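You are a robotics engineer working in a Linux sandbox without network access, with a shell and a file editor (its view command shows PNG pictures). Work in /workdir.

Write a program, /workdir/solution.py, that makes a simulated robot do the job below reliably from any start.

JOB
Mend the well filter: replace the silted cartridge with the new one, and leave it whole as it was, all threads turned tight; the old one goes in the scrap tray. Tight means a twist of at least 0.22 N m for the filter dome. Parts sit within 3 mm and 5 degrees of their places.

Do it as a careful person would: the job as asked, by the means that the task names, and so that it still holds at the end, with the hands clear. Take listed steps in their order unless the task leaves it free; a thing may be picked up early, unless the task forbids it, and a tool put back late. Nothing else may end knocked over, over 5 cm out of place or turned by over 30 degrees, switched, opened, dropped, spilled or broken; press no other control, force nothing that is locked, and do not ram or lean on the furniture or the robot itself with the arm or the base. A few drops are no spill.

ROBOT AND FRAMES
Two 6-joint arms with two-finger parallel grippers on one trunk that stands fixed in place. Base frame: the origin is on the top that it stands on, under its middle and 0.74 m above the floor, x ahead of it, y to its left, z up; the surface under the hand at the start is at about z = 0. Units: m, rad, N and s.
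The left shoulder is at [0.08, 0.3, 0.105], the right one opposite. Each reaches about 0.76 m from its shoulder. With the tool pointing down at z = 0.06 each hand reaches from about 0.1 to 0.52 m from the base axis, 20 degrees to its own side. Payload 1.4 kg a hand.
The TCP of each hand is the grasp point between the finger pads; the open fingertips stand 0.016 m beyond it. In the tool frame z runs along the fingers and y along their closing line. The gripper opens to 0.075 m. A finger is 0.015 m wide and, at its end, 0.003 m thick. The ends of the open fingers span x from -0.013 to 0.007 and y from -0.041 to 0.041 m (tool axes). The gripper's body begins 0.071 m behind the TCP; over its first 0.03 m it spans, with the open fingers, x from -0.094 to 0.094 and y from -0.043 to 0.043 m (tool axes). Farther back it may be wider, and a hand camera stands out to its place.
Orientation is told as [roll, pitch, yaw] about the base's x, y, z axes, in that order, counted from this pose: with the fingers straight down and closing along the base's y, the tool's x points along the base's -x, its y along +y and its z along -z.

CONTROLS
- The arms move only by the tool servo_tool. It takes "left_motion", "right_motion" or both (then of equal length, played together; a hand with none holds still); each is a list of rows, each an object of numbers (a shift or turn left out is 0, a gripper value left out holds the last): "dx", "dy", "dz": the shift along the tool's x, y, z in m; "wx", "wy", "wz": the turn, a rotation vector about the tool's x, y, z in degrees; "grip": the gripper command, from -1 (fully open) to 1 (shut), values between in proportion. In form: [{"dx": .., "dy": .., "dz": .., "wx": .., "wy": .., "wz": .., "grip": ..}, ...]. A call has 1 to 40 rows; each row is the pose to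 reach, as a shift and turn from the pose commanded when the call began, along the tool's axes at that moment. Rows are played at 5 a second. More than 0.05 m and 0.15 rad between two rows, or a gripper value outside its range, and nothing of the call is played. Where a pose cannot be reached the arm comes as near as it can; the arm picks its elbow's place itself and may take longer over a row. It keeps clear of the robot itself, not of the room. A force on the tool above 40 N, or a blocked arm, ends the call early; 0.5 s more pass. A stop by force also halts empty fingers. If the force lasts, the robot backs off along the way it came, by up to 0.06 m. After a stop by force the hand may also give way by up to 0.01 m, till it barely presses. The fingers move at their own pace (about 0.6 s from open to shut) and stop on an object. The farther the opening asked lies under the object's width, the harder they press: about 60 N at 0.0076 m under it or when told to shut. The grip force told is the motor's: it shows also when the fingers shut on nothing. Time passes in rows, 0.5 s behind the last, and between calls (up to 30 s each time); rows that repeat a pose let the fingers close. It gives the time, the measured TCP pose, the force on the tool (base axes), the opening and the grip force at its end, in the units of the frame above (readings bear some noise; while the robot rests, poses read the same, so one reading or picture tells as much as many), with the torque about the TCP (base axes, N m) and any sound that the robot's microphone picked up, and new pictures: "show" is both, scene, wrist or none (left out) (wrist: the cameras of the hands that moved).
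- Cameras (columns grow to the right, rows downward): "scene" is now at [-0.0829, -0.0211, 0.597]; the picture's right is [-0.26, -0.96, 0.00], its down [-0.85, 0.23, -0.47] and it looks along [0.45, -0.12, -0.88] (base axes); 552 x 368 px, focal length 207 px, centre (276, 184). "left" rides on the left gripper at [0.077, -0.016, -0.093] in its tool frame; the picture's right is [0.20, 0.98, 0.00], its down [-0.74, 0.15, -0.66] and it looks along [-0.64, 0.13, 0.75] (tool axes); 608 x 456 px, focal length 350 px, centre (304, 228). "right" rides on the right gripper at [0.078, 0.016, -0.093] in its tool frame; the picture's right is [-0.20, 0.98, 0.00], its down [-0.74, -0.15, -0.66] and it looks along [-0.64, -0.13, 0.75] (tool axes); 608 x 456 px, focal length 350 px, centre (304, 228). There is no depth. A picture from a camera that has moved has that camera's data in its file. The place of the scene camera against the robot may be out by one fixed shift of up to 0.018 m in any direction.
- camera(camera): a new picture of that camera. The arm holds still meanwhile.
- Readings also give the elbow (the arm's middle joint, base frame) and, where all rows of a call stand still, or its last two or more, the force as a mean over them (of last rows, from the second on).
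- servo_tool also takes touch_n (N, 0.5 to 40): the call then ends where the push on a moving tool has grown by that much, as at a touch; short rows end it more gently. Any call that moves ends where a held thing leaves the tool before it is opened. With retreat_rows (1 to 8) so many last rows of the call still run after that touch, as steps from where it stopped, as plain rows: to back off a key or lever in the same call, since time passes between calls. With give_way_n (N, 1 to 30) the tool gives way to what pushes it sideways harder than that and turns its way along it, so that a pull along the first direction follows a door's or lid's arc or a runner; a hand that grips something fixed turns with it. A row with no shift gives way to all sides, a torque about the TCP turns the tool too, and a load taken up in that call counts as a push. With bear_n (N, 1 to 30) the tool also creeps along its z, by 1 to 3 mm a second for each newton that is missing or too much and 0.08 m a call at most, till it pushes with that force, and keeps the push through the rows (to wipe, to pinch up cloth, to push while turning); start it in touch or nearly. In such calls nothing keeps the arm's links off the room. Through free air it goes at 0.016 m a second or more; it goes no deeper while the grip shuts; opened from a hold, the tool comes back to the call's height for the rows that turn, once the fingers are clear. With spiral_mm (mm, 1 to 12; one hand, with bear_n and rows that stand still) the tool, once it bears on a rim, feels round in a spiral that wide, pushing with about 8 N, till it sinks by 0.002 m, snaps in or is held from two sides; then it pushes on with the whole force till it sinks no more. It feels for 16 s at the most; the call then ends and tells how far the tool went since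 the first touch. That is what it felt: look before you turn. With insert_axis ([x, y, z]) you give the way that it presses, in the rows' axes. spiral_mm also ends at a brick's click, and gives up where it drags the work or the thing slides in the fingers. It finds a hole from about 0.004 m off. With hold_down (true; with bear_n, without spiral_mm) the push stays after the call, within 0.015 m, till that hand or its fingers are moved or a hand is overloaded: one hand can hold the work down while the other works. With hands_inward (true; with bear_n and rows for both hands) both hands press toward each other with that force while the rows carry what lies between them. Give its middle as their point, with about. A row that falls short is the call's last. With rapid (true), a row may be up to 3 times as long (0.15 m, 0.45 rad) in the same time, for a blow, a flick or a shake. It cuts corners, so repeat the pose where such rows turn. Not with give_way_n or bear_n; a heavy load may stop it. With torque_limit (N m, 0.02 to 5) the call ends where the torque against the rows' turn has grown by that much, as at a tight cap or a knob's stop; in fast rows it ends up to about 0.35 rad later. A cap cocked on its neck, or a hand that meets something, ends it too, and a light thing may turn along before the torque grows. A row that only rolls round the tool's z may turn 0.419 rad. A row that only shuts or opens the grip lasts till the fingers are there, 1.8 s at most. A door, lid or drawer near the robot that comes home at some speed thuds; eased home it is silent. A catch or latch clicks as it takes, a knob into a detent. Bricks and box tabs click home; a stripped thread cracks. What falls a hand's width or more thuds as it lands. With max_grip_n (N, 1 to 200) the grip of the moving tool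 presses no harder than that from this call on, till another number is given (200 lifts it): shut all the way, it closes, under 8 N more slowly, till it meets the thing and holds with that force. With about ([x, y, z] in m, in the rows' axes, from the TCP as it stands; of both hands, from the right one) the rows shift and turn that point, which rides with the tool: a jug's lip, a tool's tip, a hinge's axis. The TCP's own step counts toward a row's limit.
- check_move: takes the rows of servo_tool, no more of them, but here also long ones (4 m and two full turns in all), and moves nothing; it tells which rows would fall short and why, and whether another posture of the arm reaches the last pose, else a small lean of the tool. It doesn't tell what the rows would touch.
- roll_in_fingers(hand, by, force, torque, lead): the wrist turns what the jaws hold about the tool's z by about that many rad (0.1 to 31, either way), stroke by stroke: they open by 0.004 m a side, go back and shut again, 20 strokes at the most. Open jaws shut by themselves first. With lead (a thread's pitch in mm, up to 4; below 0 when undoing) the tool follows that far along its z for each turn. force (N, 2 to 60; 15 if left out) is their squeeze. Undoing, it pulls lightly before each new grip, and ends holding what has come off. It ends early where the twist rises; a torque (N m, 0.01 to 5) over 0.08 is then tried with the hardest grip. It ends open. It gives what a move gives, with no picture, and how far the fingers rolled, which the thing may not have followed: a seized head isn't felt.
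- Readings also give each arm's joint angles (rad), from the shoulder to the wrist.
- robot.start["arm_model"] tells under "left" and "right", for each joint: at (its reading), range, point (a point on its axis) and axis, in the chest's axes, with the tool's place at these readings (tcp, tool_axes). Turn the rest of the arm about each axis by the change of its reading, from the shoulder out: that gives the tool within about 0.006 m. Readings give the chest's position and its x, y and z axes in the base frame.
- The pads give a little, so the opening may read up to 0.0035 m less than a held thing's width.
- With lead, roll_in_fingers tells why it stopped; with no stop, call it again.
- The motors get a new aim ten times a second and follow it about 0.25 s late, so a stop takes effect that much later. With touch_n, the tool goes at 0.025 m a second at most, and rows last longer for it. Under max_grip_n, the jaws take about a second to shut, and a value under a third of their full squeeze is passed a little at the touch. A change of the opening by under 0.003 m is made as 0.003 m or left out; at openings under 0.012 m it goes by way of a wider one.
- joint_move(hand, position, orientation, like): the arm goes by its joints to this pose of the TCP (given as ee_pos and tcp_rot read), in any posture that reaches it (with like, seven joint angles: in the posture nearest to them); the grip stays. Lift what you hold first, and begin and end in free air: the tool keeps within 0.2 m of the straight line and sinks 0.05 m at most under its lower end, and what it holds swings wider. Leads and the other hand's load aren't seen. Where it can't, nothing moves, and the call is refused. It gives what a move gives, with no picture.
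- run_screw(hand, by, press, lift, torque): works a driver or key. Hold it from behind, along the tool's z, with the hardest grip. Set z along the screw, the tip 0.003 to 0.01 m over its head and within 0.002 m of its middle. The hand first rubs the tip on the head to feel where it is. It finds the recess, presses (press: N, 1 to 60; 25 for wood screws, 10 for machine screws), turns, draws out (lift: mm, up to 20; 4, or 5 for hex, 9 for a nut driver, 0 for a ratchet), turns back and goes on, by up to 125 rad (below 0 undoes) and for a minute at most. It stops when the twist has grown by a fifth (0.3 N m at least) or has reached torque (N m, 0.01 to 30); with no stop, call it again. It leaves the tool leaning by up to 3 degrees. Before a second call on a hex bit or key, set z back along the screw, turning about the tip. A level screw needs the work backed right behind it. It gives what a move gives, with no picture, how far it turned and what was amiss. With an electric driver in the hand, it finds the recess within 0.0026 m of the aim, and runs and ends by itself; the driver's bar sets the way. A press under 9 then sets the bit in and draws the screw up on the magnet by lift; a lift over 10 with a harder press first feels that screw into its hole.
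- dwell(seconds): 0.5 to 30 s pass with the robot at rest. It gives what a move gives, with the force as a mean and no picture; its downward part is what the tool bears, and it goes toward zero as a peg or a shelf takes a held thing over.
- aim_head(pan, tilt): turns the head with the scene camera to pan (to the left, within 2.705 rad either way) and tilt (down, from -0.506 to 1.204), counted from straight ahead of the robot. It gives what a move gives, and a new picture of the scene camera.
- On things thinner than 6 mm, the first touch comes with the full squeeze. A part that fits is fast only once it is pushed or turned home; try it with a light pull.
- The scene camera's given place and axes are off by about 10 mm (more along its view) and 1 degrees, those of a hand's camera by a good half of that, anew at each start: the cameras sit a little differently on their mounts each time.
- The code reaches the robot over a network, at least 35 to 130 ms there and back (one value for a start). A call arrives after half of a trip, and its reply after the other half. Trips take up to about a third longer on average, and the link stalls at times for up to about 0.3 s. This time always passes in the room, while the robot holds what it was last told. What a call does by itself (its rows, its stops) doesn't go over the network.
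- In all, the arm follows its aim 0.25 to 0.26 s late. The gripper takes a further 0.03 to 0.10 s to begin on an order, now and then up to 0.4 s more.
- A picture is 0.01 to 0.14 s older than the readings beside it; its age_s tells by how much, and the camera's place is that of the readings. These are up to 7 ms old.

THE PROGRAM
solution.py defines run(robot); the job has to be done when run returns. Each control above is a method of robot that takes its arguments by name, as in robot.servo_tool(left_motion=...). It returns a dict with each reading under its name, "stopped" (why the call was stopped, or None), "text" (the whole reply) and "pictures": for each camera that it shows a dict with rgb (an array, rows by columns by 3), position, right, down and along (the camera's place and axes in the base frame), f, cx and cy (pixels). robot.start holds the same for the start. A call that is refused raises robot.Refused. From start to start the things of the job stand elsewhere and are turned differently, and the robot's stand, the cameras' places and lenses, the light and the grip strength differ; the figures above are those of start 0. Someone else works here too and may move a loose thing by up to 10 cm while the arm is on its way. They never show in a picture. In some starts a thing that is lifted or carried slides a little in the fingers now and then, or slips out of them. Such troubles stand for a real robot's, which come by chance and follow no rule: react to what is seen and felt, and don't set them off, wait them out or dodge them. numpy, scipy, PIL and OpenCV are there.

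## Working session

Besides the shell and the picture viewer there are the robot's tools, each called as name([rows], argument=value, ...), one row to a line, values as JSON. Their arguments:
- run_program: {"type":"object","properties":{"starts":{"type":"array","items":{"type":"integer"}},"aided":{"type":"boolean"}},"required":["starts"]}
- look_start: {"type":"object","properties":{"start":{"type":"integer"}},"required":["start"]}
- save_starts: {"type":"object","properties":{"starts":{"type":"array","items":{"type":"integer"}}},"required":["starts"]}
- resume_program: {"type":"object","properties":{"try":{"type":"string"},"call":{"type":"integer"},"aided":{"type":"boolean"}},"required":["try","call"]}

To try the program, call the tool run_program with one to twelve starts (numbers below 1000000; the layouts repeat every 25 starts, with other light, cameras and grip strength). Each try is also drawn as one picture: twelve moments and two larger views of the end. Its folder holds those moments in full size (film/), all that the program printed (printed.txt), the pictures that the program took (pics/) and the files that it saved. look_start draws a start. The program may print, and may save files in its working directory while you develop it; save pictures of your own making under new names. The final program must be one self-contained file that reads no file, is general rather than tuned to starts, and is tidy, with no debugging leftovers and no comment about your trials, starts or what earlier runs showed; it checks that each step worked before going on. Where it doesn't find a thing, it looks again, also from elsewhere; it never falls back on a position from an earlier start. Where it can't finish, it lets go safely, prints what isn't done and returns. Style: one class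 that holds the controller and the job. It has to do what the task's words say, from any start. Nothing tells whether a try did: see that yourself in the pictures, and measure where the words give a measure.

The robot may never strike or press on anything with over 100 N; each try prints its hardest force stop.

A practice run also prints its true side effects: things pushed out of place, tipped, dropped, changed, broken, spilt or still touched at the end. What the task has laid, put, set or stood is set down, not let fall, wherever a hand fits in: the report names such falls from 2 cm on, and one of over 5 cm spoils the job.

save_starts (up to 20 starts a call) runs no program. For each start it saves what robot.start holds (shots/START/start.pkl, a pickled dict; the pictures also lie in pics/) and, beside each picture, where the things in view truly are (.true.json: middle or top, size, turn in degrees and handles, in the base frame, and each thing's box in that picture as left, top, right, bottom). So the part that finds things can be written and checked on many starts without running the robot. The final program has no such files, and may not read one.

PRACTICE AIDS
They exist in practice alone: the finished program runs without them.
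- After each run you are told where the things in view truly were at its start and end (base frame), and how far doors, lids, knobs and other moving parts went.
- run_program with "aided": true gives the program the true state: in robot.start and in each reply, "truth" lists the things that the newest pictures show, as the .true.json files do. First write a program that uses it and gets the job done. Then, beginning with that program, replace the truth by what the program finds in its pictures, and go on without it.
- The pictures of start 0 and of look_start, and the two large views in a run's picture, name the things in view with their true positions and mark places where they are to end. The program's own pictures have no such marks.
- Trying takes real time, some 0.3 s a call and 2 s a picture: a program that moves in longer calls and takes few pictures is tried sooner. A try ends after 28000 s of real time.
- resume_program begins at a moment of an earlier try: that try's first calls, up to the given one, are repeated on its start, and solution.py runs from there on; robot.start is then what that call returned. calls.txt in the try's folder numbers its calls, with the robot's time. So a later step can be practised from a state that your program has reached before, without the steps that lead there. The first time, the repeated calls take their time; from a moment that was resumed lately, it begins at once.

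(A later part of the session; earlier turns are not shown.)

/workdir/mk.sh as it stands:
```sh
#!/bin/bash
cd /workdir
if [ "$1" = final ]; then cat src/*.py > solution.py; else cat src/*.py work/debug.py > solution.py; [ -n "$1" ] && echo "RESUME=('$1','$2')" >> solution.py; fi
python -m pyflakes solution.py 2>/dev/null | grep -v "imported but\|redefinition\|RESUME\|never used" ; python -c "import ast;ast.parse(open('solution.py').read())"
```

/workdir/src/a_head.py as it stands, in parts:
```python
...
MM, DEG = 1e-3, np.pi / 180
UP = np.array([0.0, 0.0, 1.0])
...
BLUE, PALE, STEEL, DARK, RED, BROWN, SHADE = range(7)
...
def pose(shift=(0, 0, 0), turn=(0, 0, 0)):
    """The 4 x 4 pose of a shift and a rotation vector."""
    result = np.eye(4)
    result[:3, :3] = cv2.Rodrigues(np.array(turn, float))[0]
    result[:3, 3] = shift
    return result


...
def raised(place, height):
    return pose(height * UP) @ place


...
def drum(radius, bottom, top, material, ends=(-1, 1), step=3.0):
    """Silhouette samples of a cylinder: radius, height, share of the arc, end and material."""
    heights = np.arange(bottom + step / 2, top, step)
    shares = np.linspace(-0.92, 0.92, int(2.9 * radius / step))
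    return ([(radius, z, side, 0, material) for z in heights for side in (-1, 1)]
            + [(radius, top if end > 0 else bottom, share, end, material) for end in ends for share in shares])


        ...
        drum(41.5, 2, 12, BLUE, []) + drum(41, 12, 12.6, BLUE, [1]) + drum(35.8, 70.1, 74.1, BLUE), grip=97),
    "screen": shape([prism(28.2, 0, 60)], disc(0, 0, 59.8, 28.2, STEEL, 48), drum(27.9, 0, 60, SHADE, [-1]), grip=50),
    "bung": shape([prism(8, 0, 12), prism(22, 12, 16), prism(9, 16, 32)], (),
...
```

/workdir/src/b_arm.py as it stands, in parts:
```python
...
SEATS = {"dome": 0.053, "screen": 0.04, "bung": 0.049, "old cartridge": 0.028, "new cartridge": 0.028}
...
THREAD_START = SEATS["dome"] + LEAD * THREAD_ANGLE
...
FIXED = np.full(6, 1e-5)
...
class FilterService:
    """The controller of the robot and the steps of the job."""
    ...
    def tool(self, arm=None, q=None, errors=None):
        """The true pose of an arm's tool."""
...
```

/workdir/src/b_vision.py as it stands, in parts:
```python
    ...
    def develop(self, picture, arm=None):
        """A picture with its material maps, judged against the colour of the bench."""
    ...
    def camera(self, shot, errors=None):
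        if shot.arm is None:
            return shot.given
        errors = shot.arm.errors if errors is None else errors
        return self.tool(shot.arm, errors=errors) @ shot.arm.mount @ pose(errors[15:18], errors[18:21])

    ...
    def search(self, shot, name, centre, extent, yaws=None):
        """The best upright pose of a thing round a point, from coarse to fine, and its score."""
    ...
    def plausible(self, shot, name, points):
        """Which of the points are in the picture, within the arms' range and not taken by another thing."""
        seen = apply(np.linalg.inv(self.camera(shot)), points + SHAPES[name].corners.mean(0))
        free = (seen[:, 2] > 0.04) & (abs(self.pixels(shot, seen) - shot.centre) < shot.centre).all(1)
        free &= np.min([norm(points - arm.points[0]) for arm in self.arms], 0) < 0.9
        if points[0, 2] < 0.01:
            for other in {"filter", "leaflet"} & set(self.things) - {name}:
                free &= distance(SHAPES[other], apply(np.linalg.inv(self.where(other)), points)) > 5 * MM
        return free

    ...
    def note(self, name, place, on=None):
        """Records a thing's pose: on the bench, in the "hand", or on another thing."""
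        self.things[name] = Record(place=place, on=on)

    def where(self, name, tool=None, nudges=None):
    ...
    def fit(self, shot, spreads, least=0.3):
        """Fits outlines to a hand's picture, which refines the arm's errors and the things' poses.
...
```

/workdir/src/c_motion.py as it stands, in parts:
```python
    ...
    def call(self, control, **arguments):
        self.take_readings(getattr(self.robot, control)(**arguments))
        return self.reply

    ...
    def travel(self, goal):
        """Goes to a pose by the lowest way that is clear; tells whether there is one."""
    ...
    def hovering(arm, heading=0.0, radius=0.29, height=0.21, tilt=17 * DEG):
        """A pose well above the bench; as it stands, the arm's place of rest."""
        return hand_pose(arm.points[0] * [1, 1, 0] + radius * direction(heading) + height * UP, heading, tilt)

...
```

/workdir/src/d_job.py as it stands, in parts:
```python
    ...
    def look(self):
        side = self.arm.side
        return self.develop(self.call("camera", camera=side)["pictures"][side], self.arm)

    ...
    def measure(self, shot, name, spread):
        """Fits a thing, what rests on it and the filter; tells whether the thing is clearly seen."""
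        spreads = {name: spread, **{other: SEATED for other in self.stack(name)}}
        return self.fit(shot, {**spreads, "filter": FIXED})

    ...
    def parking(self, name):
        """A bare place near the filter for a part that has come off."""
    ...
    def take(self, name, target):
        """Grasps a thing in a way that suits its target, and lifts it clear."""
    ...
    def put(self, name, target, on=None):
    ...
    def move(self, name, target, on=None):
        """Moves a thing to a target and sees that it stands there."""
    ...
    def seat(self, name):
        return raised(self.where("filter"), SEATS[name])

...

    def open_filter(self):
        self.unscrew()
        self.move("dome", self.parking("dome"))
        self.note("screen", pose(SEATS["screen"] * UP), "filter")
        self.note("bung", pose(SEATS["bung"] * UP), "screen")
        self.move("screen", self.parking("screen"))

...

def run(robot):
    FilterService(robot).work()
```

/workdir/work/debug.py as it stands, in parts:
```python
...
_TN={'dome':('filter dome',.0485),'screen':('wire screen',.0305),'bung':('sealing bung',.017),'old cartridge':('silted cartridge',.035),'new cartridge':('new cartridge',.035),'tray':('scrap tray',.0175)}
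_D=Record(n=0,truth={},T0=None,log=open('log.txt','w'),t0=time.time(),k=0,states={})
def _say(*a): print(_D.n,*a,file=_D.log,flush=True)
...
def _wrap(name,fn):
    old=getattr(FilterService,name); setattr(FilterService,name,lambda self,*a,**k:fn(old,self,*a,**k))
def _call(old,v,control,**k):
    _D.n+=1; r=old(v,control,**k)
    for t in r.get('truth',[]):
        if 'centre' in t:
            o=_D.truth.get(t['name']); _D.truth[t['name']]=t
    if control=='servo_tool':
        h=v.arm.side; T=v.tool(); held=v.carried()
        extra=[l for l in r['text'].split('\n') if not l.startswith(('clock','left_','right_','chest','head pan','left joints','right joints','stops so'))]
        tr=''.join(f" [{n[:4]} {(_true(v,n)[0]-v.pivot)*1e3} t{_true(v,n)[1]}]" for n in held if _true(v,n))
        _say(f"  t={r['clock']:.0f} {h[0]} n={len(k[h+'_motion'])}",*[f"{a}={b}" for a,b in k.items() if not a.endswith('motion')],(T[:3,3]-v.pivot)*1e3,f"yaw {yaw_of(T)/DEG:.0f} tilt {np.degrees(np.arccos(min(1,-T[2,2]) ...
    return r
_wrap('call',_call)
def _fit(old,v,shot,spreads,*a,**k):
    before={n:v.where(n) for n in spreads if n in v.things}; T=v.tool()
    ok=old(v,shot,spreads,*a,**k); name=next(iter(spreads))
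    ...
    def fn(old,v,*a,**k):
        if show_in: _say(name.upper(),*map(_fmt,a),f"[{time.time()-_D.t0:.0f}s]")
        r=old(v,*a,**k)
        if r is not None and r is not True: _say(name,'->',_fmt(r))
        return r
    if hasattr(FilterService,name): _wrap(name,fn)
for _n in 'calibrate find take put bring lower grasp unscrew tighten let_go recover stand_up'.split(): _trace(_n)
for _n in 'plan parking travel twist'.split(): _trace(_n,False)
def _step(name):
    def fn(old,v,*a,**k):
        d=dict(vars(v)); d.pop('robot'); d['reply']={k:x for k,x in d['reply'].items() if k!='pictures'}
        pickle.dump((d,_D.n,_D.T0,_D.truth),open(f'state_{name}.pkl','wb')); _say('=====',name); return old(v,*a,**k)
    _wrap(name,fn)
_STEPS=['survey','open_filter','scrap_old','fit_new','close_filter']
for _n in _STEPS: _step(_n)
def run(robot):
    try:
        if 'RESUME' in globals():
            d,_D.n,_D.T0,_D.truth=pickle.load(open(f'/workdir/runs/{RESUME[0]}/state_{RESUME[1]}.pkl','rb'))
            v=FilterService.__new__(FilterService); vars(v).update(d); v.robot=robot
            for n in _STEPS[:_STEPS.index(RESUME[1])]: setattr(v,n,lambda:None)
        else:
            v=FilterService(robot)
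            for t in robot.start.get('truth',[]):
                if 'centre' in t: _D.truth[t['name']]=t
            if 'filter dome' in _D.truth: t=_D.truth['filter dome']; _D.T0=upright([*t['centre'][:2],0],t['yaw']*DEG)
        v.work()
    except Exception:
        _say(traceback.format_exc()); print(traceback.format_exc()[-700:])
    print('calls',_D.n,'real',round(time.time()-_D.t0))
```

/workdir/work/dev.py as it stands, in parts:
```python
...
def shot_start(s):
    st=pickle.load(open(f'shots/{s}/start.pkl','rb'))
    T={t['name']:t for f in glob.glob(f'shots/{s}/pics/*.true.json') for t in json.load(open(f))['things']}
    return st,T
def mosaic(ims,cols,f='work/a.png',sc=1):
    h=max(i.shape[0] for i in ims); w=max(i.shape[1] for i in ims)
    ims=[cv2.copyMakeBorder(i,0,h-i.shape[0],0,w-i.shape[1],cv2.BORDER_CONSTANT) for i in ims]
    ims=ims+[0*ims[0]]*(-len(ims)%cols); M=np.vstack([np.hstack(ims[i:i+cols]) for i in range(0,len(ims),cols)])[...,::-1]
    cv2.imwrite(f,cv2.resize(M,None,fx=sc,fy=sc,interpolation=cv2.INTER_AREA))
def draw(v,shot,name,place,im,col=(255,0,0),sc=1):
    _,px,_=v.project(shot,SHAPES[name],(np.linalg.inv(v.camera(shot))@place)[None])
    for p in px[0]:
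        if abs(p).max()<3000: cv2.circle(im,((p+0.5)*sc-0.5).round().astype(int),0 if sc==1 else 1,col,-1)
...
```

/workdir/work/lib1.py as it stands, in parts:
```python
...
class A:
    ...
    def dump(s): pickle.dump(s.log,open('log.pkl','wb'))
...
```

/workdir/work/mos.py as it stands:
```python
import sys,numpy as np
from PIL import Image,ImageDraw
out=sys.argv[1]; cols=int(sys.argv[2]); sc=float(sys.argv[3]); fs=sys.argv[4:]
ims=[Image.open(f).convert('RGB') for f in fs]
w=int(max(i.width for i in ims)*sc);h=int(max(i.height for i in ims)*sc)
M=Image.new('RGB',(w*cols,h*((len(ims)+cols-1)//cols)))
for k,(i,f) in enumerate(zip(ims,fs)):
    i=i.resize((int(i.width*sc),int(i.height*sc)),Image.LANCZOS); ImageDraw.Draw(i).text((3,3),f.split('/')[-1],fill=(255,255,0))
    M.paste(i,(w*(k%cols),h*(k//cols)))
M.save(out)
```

```bash
cd /workdir; wc -l src/*; cat runs/014_start1/log.txt | head -12 | cut -c1-200; python - <<'E'
s=open('src/d_job.py').read()
s=s.replace('''        side = self.arm.side
        return self.develop(self.call("camera", camera=side)["pictures"][side], self.arm)''','''        side = self.arm.side
        return self.develop(self.robot.camera(camera=side)["pictures"][side], self.arm)''')
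open('src/d_job.py','w').write(s)
s=open('work/debug.py').read()
s=s.replace("_wrap('call',_call)","""_wrap('call',_call)
def _look(old,v): _D.n+=1; return old(v)
_wrap('look',_look)""")
open('work/debug.py','w').write(s)
E
cat > work/t24.py <<'E'
exec(open('work/dev.py').read())
st,T=shot_start(8); v=FilterService(Record(start=st)); shot=v.develop(st['pictures']['scene']); im=st['pictures']['scene']['rgb'].copy()
P,sc=v.search(shot,'dome',[0.3,0,0.053],0.7); print(P[:3,3],sc); draw(v,shot,'dome',P,im,(0,255,0))
mosaic([im,np.dstack([(shot.maps[BLUE]*255).astype(np.uint8),shot.open*100,shot.open*0])],2,sc=1.4)
E
python work/t24.py
```

```text
  243 src/a_head.py
  149 src/b_arm.py
  220 src/b_vision.py
  201 src/c_motion.py
  334 src/d_job.py
 1147 total
0 ===== survey
1   t=2 l n=7 [350.3 301.7 209.3] yaw 1 tilt 16.8 F [ 5 -1  4] Mz 0.1 w 0.075 
2   t=4 r n=5 [ 350.4 -301.   209.6] yaw 0 tilt 16.9 F [4 0 4] Mz -0.04 w 0.075 
3   search leaflet scene 0.55 [523.1 -30.6   0. ] -35
3   search dome scene 0.39 [ 244. -183.   53.] 0
3   search filter scene 0.5 [ 252.7 -183.     0. ] -45
3 CALIBRATE [8s]
4   t=10 r n=10 [-59.7 -35.2 199.4] yaw 32 tilt 15.1 F [-1  0  0] Mz 0.06 w 0.075 
5 Traceback (most recent call last):
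  File "solution.py", line 1227, in run
    v.work()
    ~~~~~~^^
[ 0.799 -0.353  0.053] 0.39555765234905743
```

View /workdir/work/a.png

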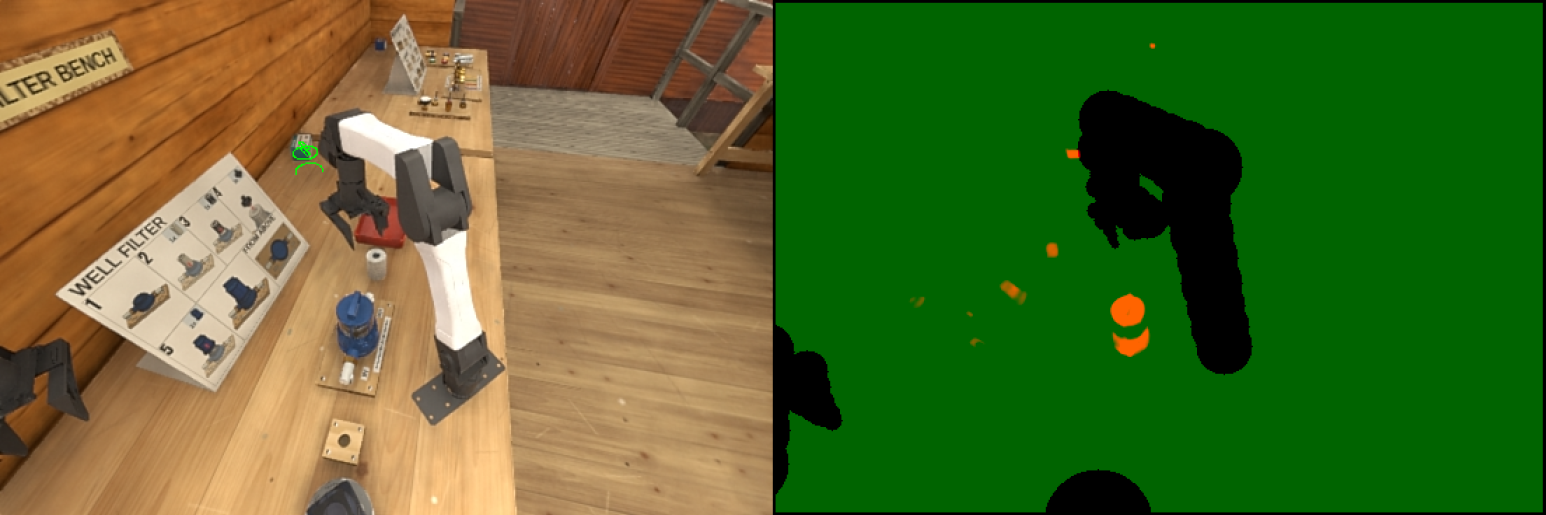

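```bash
cd /workdir; sed -i 's/for arm in self.arms\], 0) < 0.9$/for arm in self.arms], 0) < 0.6 + SHAPES[name].radius/' src/b_vision.py; ./mk.sh
```

```text
(no output)
```

run_program(starts=[1], aided=true)

```text
start 1: the program ran to its end; ended at 237 s after 134 calls; force stops 0; side effects: wf screen is still touched; picture: runs/015_start1/film.png
truly, at the start (base frame, m): new cartridge middle [0.409, -0.229, 0.035], turned 39.0 degrees; wire screen middle [0.247, -0.177, 0.071], turned -45.0 degrees; filter dome middle [0.247, -0.177, 0.102], turned -45.0 degrees; scrap tray middle [0.537, -0.438, 0.018], turned -45.0 degrees; leaflet middle [0.532, -0.028, 0.133], turned -37.0 degrees
truly, at the end (base frame, m): new cartridge middle [0.409, -0.229, 0.035], turned 39.0 degrees; wire screen middle [0.349, -0.296, 0.194], turned -75.0 degrees; sealing bung middle [0.344, -0.296, 0.229], turned -75.0 degrees; filter dome middle [0.31, -0.367, 0.049], turned -16.0 degrees; silted cartridge middle [0.248, -0.176, 0.063], turned -45.0 degrees; scrap top [0.537, -0.438, 0.004], turned -45.0 degrees; scrap tray middle [0.537, -0.438, 0.018], turned -45.0 degrees; leaflet middle [0.532, -0.028, 0.133], turned -37.0 degrees
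Stopped because the screen isn't seen in the hand. Not done: <lambda>, <lambda>, <lambda>, <lambda>
calls 134 real 319
```

```bash
cd /workdir; cut -c1-190 runs/015_start1/log.txt | sed -n '7,200p' | sed 's/  */ /g' | awk 'NR<62 || NR>108'
```

```text
3 CALIBRATE [6s]
4 t=9 r n=10 [-59.9 -34.9 200. ] yaw 32 tilt 15.0 F [ 0 -1 2] Mz 0.08 w 0.075 
5 fit True {'finger': 0.94} tool [ 0. 0. -0.] moved 
5 search filter hand 0.52 [-12.5 2.5 0. ] -45
5 fit True {'filter': 0.76, 'dome': 0.63} tool [-8.9 -0.3 -0.1] moved [0. 0. 0.] 
6 t=13 r n=13 [-25.1 -68.2 180.5] yaw 70 tilt 11.5 F [-1 2 2] Mz -0.08 w 0.075 
7 fit True {'filter': 0.82, 'dome': 0.58} tool [ 0.7 -0.9 -0.5] moved [0. 0. 0.] 
8 t=16 r n=10 [ 15.1 -57. 181.2] yaw 101 tilt 8.8 F [-2 -2 -4] Mz -0.03 w 0.075 
9 fit True {'filter': 0.77, 'dome': 0.67} tool [-0.4 -0.1 -0.6] moved [0. 0. 0.] 
10 t=20 r n=19 [-62. -37.2 177.9] yaw 31 tilt 24.7 F [3 0 4] Mz 0.06 w 0.075 
11 fit True {'filter': 0.76, 'dome': 0.6} tool [ 0.3 0.1 -0. ] moved [0. 0. 0.] 
12 t=24 r n=13 [-69.1 10.7 180.8] yaw -8 tilt 11.8 F [-2 -3 -4] Mz 0.05 w 0.075 
13 fit True {'filter': 0.79, 'dome': 0.59} tool [ 0.2 -0.8 -0.3] moved [0. 0. 0.] 
14 t=26 r n=10 [-45.5 38.8 180.5] yaw -39 tilt 8.7 F [-4 -2 -4] Mz 0.04 w 0.075 
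15 fit True {'filter': 0.69, 'dome': 0.69} tool [ 0. -0. -0.1] moved [0. 0. 0.] 
16 t=31 r n=18 [-35.6 -22.9 188.8] yaw 31 tilt 9.6 F [2 2 2] Mz -0.06 w 0.075 
17 fit True {'filter': 0.74, 'dome': 0.66} tool [-0.1 0.2 -0.1] moved [0. 0. 0.] 
17 FIND tray new cartridge [33s]
18 search tray scene 0.28 [ 308.5 -232.2 0. ] 47
18 search new cartridge scene 0.33 [374.2 366. 0. ] 0
19 t=37 r n=9 [ 27.9 -117.3 209.7] yaw -1 tilt 16.9 F [2 0 3] Mz -0.01 w 0.075 
20 search tray hand 0.44 [ 289.3 -265.2 0. ] 135
20 search new cartridge hand 0.91 [164.2 -53. 0. ] 0
20 ===== open_filter
20 UNSCREW [43s]
21 t=40 r n=10 [ 0.2 2.3 181.5] yaw 32 tilt 6.0 F [-1 -1 3] Mz -0.05 w 0.075 
22 t=43 r n=13 [ -1.3 -2.5 160.7] yaw -44 tilt 0.3 F [4 2 2] Mz 0.04 w 0.075 
23 fit True {'filter': 0.65, 'dome': 0.62} tool [ 0.2 0.1 -0.1] moved [-0. 1.2 0.3] err[-0.3 0.5 0.4] tilt 0.4/0 dyaw 0
23 fit True {'filter': 0.61, 'dome': 0.6} tool [ 0.1 -0. 0. ] moved [0. 0. 0.1] err[-0.2 0.5 0.5] tilt 0.5/0 dyaw -0
24 t=45 r n=4 [ 1.6 0.1 150.7] yaw -46 tilt 0.3 F [4 1 2] Mz 0.05 w 0.075 
25 t=46 r n=1 [ -1.3 1.3 151.6] yaw -45 tilt 0.4 F [-1 0 -3] Mz -0.05 w 0.075 
26 t=46 r n=1 [ 1.4 -0.2 152.2] yaw -45 tilt 0.5 F [-3 -1 -3] Mz 0.05 w 0.075 
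27 t=47 r n=1 [ -1.4 -0.1 149.7] yaw -45 tilt 0.7 F [0 0 2] Mz 0.05 w 0.075 
28 t=48 r n=1 [ 0.4 -0.5 149.9] yaw -45 tilt 0.4 F [4 4 2] Mz -0.02 w 0.075 
29 t=50 r n=4 max_grip_n=200 [ 0.7 -0.1 150. ] yaw -44 tilt 0.4 F [-5 -1 0] Mz -0.12 w 0.0125 
30 t=55 r n=25 [ -0.5 -0. 152. ] yaw 119 tilt 0.5 F [4 1 0] Mz -0.1 w 0.0126 
30 twist -> 2.869
31 t=57 r n=2 [ -1.2 -1. 153. ] yaw 121 tilt 0.4 F [ 1 0 -1] Mz -0.01 w 0.0748 
32 t=57 r n=1 [ -1.7 0. 164.3] yaw 121 tilt 2.0 F [ 0 -1 -3] Mz 0.06 w 0.0748 
33 t=64 r n=29 [ -0.4 -0. 161.2] yaw -60 tilt 1.0 F [3 1 2] Mz -0.02 w 0.0748 
34 fit True {'filter': 0.65, 'dome': 0.62} tool [ 0.2 -0.5 0.1] moved [-0.6 0.9 -0.4] err[-0.5 0.6 0.4] tilt 0.4/0 dyaw -1
34 fit True {'filter': 0.66, 'dome': 0.61} tool [ 0. 0. -0.] moved [ 0. 0.1 -0. ] err[-0.4 0.6 0.4] tilt 0.5/0 dyaw 1
35 t=66 r n=4 [ 1.7 0.6 151.3] yaw -60 tilt 0.5 F [2 0 2] Mz -0.05 w 0.0748 
36 t=66 r n=1 [ 0.7 0.6 152.8] yaw -59 tilt 0.4 F [-3 -2 -4] Mz -0.06 w 0.0748 
37 t=68 r n=4 max_grip_n=200 [ 0.4 -0.5 152.9] yaw -59 tilt 0.6 F [-1 0 -1] Mz -0.07 w 0.0123 
38 t=74 r n=27 [ -1.2 0. 154.2] yaw 120 tilt 0.7 F [3 2 5] Mz -0.05 w 0.0123 
38 twist -> 3.128
39 t=75 r n=2 [ -1.8 -0.6 153.4] yaw 122 tilt 0.2 F [ 0 -2 0] Mz -0.05 w 0.075 
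40 t=76 r n=1 [ -0.5 -1.3 163.9] yaw 121 tilt 1.8 F [ 0 -1 -3] Mz 0.03 w 0.075 
41 t=82 r n=28 [ 0.2 -1.2 162.2] yaw -59 tilt 1.6 F [4 2 2] Mz 0.01 w 0.075 
42 fit True {'filter': 0.64, 'dome': 0.55} tool [-0.2 -0.3 0. ] moved [-0.4 0.6 -0.2] err[-0.3 0.5 -0.3] tilt 0.2/0 dyaw -0
42 fit True {'filter': 0.65, 'dome': 0.54} tool [-0. 0. -0.] moved [-0. 0. -0.] err[-0.4 0.5 -0.3] tilt 0.2/0 dyaw 1
43 t=84 r n=4 [ 2.4 1.8 153.7] yaw -61 tilt 0.5 F [0 0 2] Mz 0.02 w 0.075 
44 t=85 r n=1 [ -2.2 0.2 153.1] yaw -59 tilt 0.3 F [3 0 2] Mz -0.05 w 0.075 
45 t=86 r n=1 [ 2. 0.1 154.4] yaw -59 tilt 0.2 F [-2 1 -1] Mz -0.05 w 0.075 
46 t=86 r n=1 [ -0.3 -0.1 151.9] yaw -60 tilt 0.1 F [3 1 2] Mz 0.05 w 0.075 
47 t=88 r n=4 max_grip_n=200 [ 0. 0.2 152. ] yaw -60 tilt 0.3 F [4 2 0] Mz 0.1 w 0.0125 
48 t=94 r n=28 [ -1. -0.7 154. ] yaw 120 tilt 0.5 F [ 4 1 -1] Mz -0.08 w 0.0125 
48 twist -> 3.133
49 t=96 r n=2 [ -2.3 -2.2 154.5] yaw 122 tilt 0.9 F [2 1 0] Mz -0.08 w 0.075 
50 t=96 r n=1 [ -2.2 -1. 166.7] yaw 121 tilt 2.2 F [ 1 0 -2] Mz 0.06 w 0.075 
88 TAKE dome @[ 317. -373.7 0. ] [224s]
88 plan -> (right 0.384 0.532)
89 t=178 r n=9 [-24.9 -16.7 203.7] yaw 30 tilt 22.3 F [ 3 -2 1] Mz 0.1 w 0.0748 
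90 fit True {'filter': 0.55, 'dome': 0.59} tool [-0.1 -0.3 -0.1] moved [ 0.1 -0. -0.1] err[-0. -0. -0.6] tilt 0.1/0 dyaw 1
90 fit True {'filter': 0.55, 'dome': 0.59} tool [-0. -0. -0.] moved [-0.1 -0. 0. ] err[-0.1 -0. -0.5] tilt 0.1/0 dyaw 1
91 t=179 r n=2 [ -0.7 1. 199.5] yaw 30 tilt 21.8 F [-3 -2 -5] Mz 0.04 w 0.0748 
91 GRASP dome @[ 252.6 -183. 159. ] [229s]
92 t=181 r n=5 touch_n=12 [ -0.4 0.6 185.2] yaw 30 tilt 21.9 F [2 3 3] Mz -0.02 w 0.0748 
93 t=182 r n=5 touch_n=12 [ -1.5 -0. 171.9] yaw 30 tilt 21.9 F [3 3 3] Mz 0.01 w 0.0748 
94 t=184 r n=5 touch_n=12 [ 0.3 0.6 159. ] yaw 30 tilt 22.1 F [2 3 4] Mz -0.08 w 0.0748 
95 t=186 r n=4 max_grip_n=200 [ 1. -0.1 159. ] yaw 30 tilt 22.2 F [1 3 4] Mz -0.07 w 0.0125 
96 fit True {'filter': 0.0, 'dome': 0.54} tool [ 0. 0. -0.] moved [ 1. -0. -0.2] err[-0.4 -0.3 -0.7] tilt 0.5/0 dyaw 1
97 t=187 r n=4 [ -0.1 0.6 169.3] yaw 30 tilt 21.6 F [-3 -2 -6] Mz -0.02 w 0.0125 [dome [ 0. 0. 121.] t0]
98 t=188 r n=4 [ 1.6 -0.9 180.6] yaw 29 tilt 22.1 F [-2 -1 -5] Mz -0.01 w 0.0125 [dome [ 2. -1. 132.] t1]
99 t=190 r n=4 [ 1. -0.5 189.4] yaw 30 tilt 22.1 F [-3 -3 -6] Mz 0.0 w 0.0125 [dome [ 1. -1. 141.] t1]
100 t=191 r n=4 [ 1.4 -0.9 199.5] yaw 29 tilt 22.6 F [-4 -1 -6] Mz -0.03 w 0.0125 [dome [ 2. 0. 152.] t1]
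101 t=192 r n=4 [ 1. 0.7 211.2] yaw 30 tilt 22.1 F [-3 -3 -6] Mz -0.04 w 0.0125 [dome [ 1. 0. 163.] t1]
102 t=194 r n=4 [ 1.6 0.5 219.4] yaw 30 tilt 22.1 F [-3 -2 -5] Mz 0.02 w 0.0125 [dome [ 2. 1. 171.] t1]
103 t=195 r n=4 [ 1.5 -0.2 231.8] yaw 30 tilt 22.2 F [-3 -2 -7] Mz -0.01 w 0.0125 [dome [ 2. 1. 184.] t1]
103 PUT dome @[ 317. -373.7 0. ] None [251s]
103 BRING dome @[ 317. -373.7 0. ] [251s]
104 fit True {'filter': 0.0, 'dome': 0.55} tool [ 0. 0. -0.] moved [ 0.5 0.2 -0.1] err[-0.8 -1.2 -0.9] tilt 1.0/1 dyaw 1
105 t=199 r n=17 [ 63.6 -190.8 119.8] yaw -15 tilt 21.3 F [ 5 -2 2] Mz -0.06 w 0.0125 [dome [ 62.6 -191.8 71. ] t1]
106 fit True {'filter': 0.0, 'dome': 0.51} tool [-0.1 -0. -0. ] moved [-0.4 0.1 0.1] err[-0.4 0.8 0.2] tilt 0.6/1 dyaw 1
106 bring -> -0.279
106 LOWER dome @[ 317. -373.7 0. ] -0.279 [261s]
107 t=200 r n=2 [ 65.7 -190.1 117.2] yaw -16 tilt 21.7 F [ 4 -2 2] Mz 0.02 w 0.0125 [dome [ 64.6 -190.8 69. ] t0]
108 t=201 r n=1 [ 65.8 -190.9 115.7] yaw -16 tilt 21.4 F [0 0 1] Mz -0.07 w 0.0125 [dome [ 64.6 -190.8 67. ] t0]
109 t=203 r n=4 touch_n=8 [ 64.8 -191. 106.3] yaw -16 tilt 21.3 F [1 0 1] Mz -0.05 w 0.0125 [dome [ 63.6 -190.8 58. ] t1]
110 t=204 r n=4 touch_n=8 [ 64.9 -191.2 98. ] yaw -16 tilt 21.2 F [-2 0 3] Mz 0.05 w 0.0125 [dome [ 63.6 -189.8 49. ] t1]
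111 t=205 r n=2 touch_n=6 [ 64.5 -191. 97.9] yaw -16 tilt 21.4 F [-4 2 -1] Mz 0.0 w 0.0125 [dome [ 63.6 -189.8 49. ] t1] stopped in row 2 (right hand): the force on the tool chang
111 lower -> True
111 LET_GO dome @[ 317. -373.7 0. ] None [270s]
112 t=207 r n=2 [ 64.5 -191. 98. ] yaw -16 tilt 21.4 F [0 0 0] Mz -0.02 w 0.0745 [dome [ 63.6 -189.8 49. ] t0]
113 t=208 r n=5 [ 65.5 -190.8 111.4] yaw -16 tilt 21.4 F [-4 1 -3] Mz -0.01 w 0.0745 
114 t=210 r n=5 [ 64. -190.5 123.5] yaw -16 tilt 21.1 F [ 1 0 -4] Mz 0.0 w 0.0745 
115 t=212 r n=5 [ 64.6 -191.3 138.9] yaw -16 tilt 21.3 F [-3 2 -4] Mz -0.03 w 0.0745 
116 t=212 r n=2 [ 37.5 -182. 160.1] yaw -16 tilt 21.9 F [-2 0 -2] Mz 0.04 w 0.0745 
117 search dome hand 0.67 [ 64.2 -189.7 0. ] 0
117 fit True {'filter': 0.0, 'dome': 0.59} tool [-0.1 -0.1 -0.7] moved [-0.5 0.5 0. ] err[ 0.2 0.6 -0.5] tilt 0.0/0 dyaw 15
117 fit True {'filter': 0.0, 'dome': 0.55} tool [-0. -0.1 -0. ] moved [-0.1 -0. 0.2] err[ 0.2 0.6 -0.3] tilt 0.1/0 dyaw -1
117 parking -> @[167.3 28.9 0. ]
117 TAKE screen @[167.3 28.9 0. ] [279s]
117 plan -> (right 0.175 0.546)
118 t=216 r n=11 [-26.8 -18.1 149.6] yaw 32 tilt 9.6 F [4 3 3] Mz -0.04 w 0.0745 
119 fit True {'filter': 0.67, 'screen': 0.55, 'bung': 0.74} tool [-0.3 0. -0. ] moved [ 0.2 0.5 -0.2] err[-0.8 -0.5 -0.7] tilt 0.2/0
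120 t=217 r n=2 [ -0.7 -0.1 130.4] yaw 31 tilt 9.6 F [-2 -3 -3] Mz 0.04 w 0.0745 
120 GRASP screen @[ 252.9 -182.5 89.8] [284s]
121 t=219 r n=5 touch_n=12 [ 0.7 0.8 115.3] yaw 30 tilt 9.9 F [2 0 1] Mz 0.04 w 0.0745 
122 t=220 r n=5 touch_n=12 [ 1.2 0.5 103.8] yaw 32 tilt 10.0 F [ 1 -1 2] Mz -0.03 w 0.0745 
123 t=222 r n=5 touch_n=12 [ 0.2 -1.1 89.6] yaw 31 tilt 9.8 F [1 1 2] Mz -0.03 w 0.0745 
124 t=223 r n=1 [-0.3 0.8 88.9] yaw 31 tilt 10.0 F [ 1 -1 2] Mz 0.04 w 0.0745 
125 t=225 r n=4 max_grip_n=50 [ 0.2 1.4 89.1] yaw 31 tilt 10.2 F [ 2 0 -1] Mz -0.01 w 0.0543 
126 fit False {'filter': 0.63, 'screen': 0.26, 'bung': 0.21} tool [0. 0. 0.] moved [0. 0. 0.] err[-0.8 -0.5 -0.7] tilt 0.2/0
127 t=226 r n=4 [ -0.6 1.3 100.4] yaw 31 tilt 9.9 F [ 1 0 -4] Mz 0.01 w 0.0543 [scre [ 1. 1. 82.] t0] [bung [ 1. 1. 117.] t0]
128 t=228 r n=5 [ 0.2 1.3 112.6] yaw 31 tilt 10.3 F [ 0 0 -4] Mz 0.01 w 0.0543 [scre [ 2. 1. 94.] t0] [bung [ 1. 1. 130.] t0]
129 t=229 r n=4 [ 0.5 1.4 125.9] yaw 31 tilt 10.2 F [-4 -4 -4] Mz 0.04 w 0.0543 [scre [ 2. 2. 107.] t0] [bung [ 2. 1. 143.] t0]
130 t=230 r n=4 [ -0.2 1.2 135.4] yaw 30 tilt 10.2 F [-3 -2 -5] Mz 0.01 w 0.0543 [scre [ 1. 1. 117.] t0] [bung [ 1. 1. 152.] t0]
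131 t=232 r n=5 [ -0.6 1.2 147.1] yaw 31 tilt 10.1 F [-1 -2 -4] Mz 0.02 w 0.0543 [scre [ 1. 1. 128.] t0] [bung [ 1. 1. 164.] t0]
132 t=234 r n=5 [ 1.3 0.9 159.7] yaw 30 tilt 10.2 F [-4 -1 -5] Mz -0.02 w 0.0543 [scre [ 2. 2. 141.] t0] [bung [ 2. 2. 177.] t0]
132 PUT screen @[167.3 28.9 0. ] None [311s]
132 BRING screen @[167.3 28.9 0. ] [311s]
133 fit False {'filter': 0.65, 'screen': 0.28, 'bung': 0.25} tool [0. 0. 0.] moved [0. 0. 0.] err[-0.7 -2. -0.1] tilt 0.2/0
134 t=237 r n=12 [ 98.3 -118.1 211.8] yaw 1 tilt 17.2 F [-5 0 -5] Mz -0.04 w 0.0543 [scre [ 102.4 -118.7 194. ] t7] [bung [ 97.4 -118.7 229. ] t7]
```

```bash
cd /workdir/runs/015_start1; ls | head -50 | tr '\n' ' '; python ../../work/mos.py ../../work/a.png 3 1 fit0023.jpg fit0104.jpg fit0117.jpg fit0119.jpg fit0126.jpg fit0133.jpg
```

```text
calls.txt film film.png fit0005.jpg fit0007.jpg fit0009.jpg fit0011.jpg fit0013.jpg fit0015.jpg fit0017.jpg fit0023.jpg fit0034.jpg fit0042.jpg fit0052.jpg fit0061.jpg fit0069.jpg fit0077.jpg fit0090.jpg fit0096.jpg fit0104.jpg fit0106.jpg fit0117.jpg fit0119.jpg fit0126.jpg fit0133.jpg log.txt pics printed.txt solution.py state_open_filter.pkl state_survey.pkl 
```

View /workdir/work/a.png

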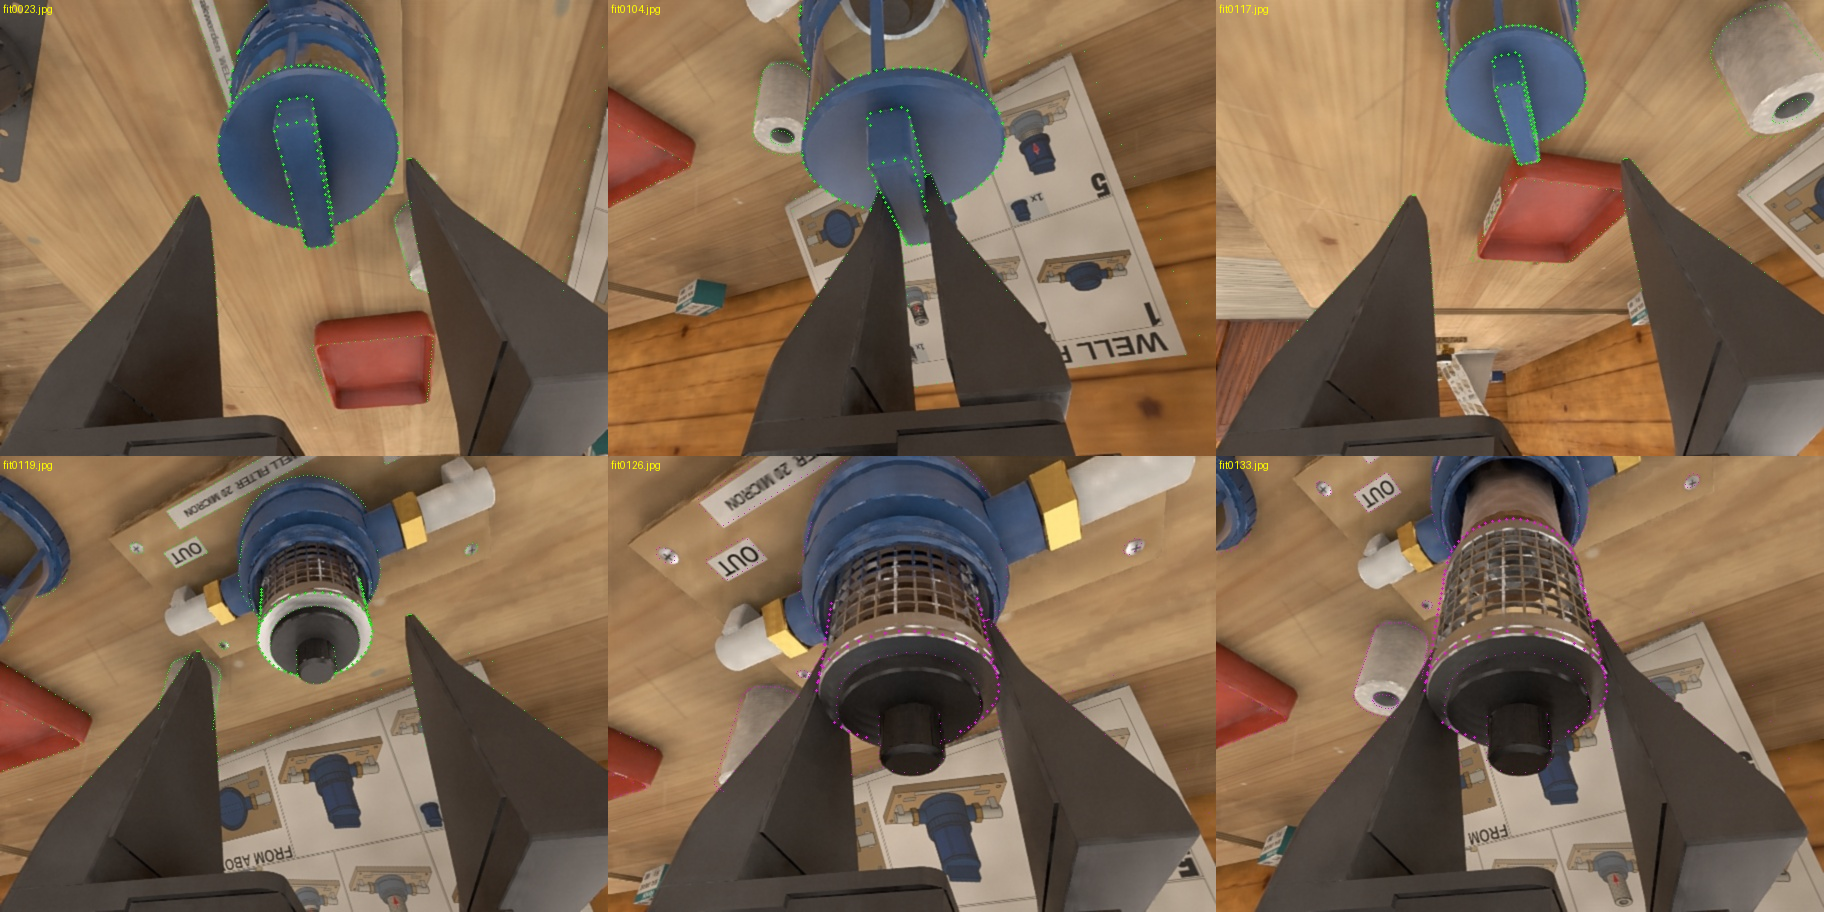

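```bash
cd /workdir; python - <<'E'
s=open('src/d_job.py').read()
a=s.index("    def open_filter(self):"); b=s.index("def run(robot)")
s=s[:a]+'''    def remove_dome(self):
        self.move("dome", self.parking("dome"))

    def remove_screen(self):
        self.note("screen", pose(SEATS["screen"] * UP), "filter")
        self.note("bung", pose(SEATS["bung"] * UP), "screen")
        self.move("screen", self.parking("screen"))

    def scrap_old_cartridge(self):
        self.note("old cartridge", pose(SEATS["old cartridge"] * UP), "filter")
        self.move("old cartridge", raised(self.where("tray"), 4 * MM), "tray")

    def fit_new_cartridge(self):
        self.move("new cartridge", self.seat("new cartridge"), "filter")

    def refit_screen(self):
        self.move("screen", self.seat("screen"), "filter")

    def refit_dome(self):
        target = raised(self.where("filter"), THREAD_START)
        self.take("dome", target)
        self.put("dome", target, "filter")

    def work(self):
        steps = [self.survey, self.unscrew, self.remove_dome, self.remove_screen, self.scrap_old_cartridge,
                 self.fit_new_cartridge, self.refit_screen, self.refit_dome, self.tighten]
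        try:
            while steps:
                steps[0]()
                steps.pop(0)
        except (RuntimeError, self.robot.Refused) as trouble:
            print(f"Stopped because {trouble}. Not done:", ", ".join(step.__name__ for step in steps))
        self.travel(self.hovering(self.arm))


'''+s[b:]
s=s.replace('''return self.fit(shot, {**spreads, "filter": FIXED})''','''return self.fit(shot, {**spreads, "filter": FIXED}, 0.15 if name == "screen" else 0.3)''')
open('src/d_job.py','w').write(s)
s=open('work/debug.py').read()
s=s.replace("_STEPS=['survey','open_filter','scrap_old','fit_new','close_filter']","_STEPS='survey unscrew remove_dome remove_screen scrap_old_cartridge fit_new_cartridge refit_screen refit_dome tighten'.split()")
s=s.replace("""    old=getattr(FilterService,name); setattr(FilterService,name,lambda self,*a,**k:fn(old,self,*a,**k))""","""    old=getattr(FilterService,name); f=lambda self,*a,**k:fn(old,self,*a,**k); f.__name__=name; setattr(FilterService,name,f)""")
s=s.replace("d=dict(vars(v)); d.pop('robot');","d={k:x for k,x in vars(v).items() if k!='robot' and k not in _STEPS};")
s=s.replace("calibrate find take put bring lower grasp unscrew tighten let_go","calibrate find take put bring lower grasp let_go")
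s=s.replace("    return r\n_wrap('call',_call)","    return r\n_wrap('call',_call)")
s=s.replace("        h=v.arm.side; T=v.tool()","        _D.moves.append((v.arm.side,_D.n,q0,aim0,v.arm.q,k)); h=v.arm.side; T=v.tool()").replace("_D.n+=1; r=old(v,control,**k)","_D.n+=1; q0,aim0=v.arm.q,v.arm.aim; r=old(v,control,**k)").replace("k=0,states={})","k=0,moves=[])")
s=s.replace("    print('calls',","    pickle.dump(_D.moves,open('moves.pkl','wb'))\n    print('calls',")
open('work/debug.py','w').write(s)
s=open('src/a_head.py').read()
s=s.replace("drum(27.9, 0, 60, SHADE, [-1])","drum(27.9, 2, 60, SHADE, [-1])")
open('src/a_head.py','w').write(s)
E
./mk.sh
```

```text
(no output)
```

run_program(starts=[1,0], aided=true)

```text
start 1: the program ran to its end; ended at 281 s after 167 calls; force stops 0; side effects: wf silted is still touched; picture: runs/016_start1/film.png
truly, at the start (base frame, m): new cartridge middle [0.409, -0.229, 0.035], turned 39.0 degrees; wire screen middle [0.247, -0.177, 0.071], turned -45.0 degrees; filter dome middle [0.247, -0.177, 0.102], turned -45.0 degrees; scrap tray middle [0.537, -0.438, 0.018], turned -45.0 degrees; leaflet middle [0.532, -0.028, 0.133], turned -37.0 degrees
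truly, at the end (base frame, m): new cartridge middle [0.409, -0.229, 0.035], turned 39.0 degrees; wire screen middle [0.162, 0.033, 0.031], turned -1.0 degrees; sealing bung middle [0.163, 0.032, 0.066], turned 3.0 degrees; filter dome middle [0.31, -0.368, 0.049], turned -16.0 degrees; silted cartridge middle [0.342, -0.296, 0.186], turned -90.0 degrees; scrap top [0.537, -0.438, 0.004], turned -45.0 degrees; scrap tray middle [0.537, -0.438, 0.018], turned -45.0 degrees; leaflet middle [0.532, -0.028, 0.133], turned -37.0 degrees
Stopped because the old cartridge isn't seen in the hand. Not done: scrap_old_cartridge, fit_new_cartridge, refit_screen, refit_dome, tighten
calls 167 real 468

start 0: the program ran to its end; ended at 322 s after 183 calls; force stops 0; side effects: wf silted is still touched; picture: runs/016_start0/film.png
truly, at the start (base frame, m): new cartridge middle [0.073, -0.091, 0.035], turned -170.0 degrees; wire screen middle [0.25, 0.1, 0.071], turned -90.0 degrees; filter dome middle [0.25, 0.1, 0.102], turned -90.0 degrees; scrap top [0.27, -0.29, 0.004], turned -90.0 degrees; scrap tray middle [0.27, -0.29, 0.018], turned -90.0 degrees; leaflet middle [0.568, 0.021, 0.133], turned -106.0 degrees; seal grease box middle [0.665, -0.64, 0.028], turned -75.0 degrees
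truly, at the end (base frame, m): new cartridge middle [0.073, -0.091, 0.035], turned -170.0 degrees; wire screen middle [0.098, 0.133, 0.031], turned -75.0 degrees; sealing bung middle [0.097, 0.132, 0.066], turned -75.0 degrees; filter dome middle [0.369, 0.309, 0.049], turned 2.0 degrees; silted cartridge middle [0.387, -0.289, 0.189], turned -158.0 degrees; scrap top [0.27, -0.29, 0.004], turned -90.0 degrees; scrap tray middle [0.27, -0.29, 0.018], turned -90.0 degrees; leaflet middle [0.568, 0.021, 0.133], turned -106.0 degrees
Stopped because the old cartridge isn't seen in the hand. Not done: scrap_old_cartridge, fit_new_cartridge, refit_screen, refit_dome, tighten
calls 183 real 519
```

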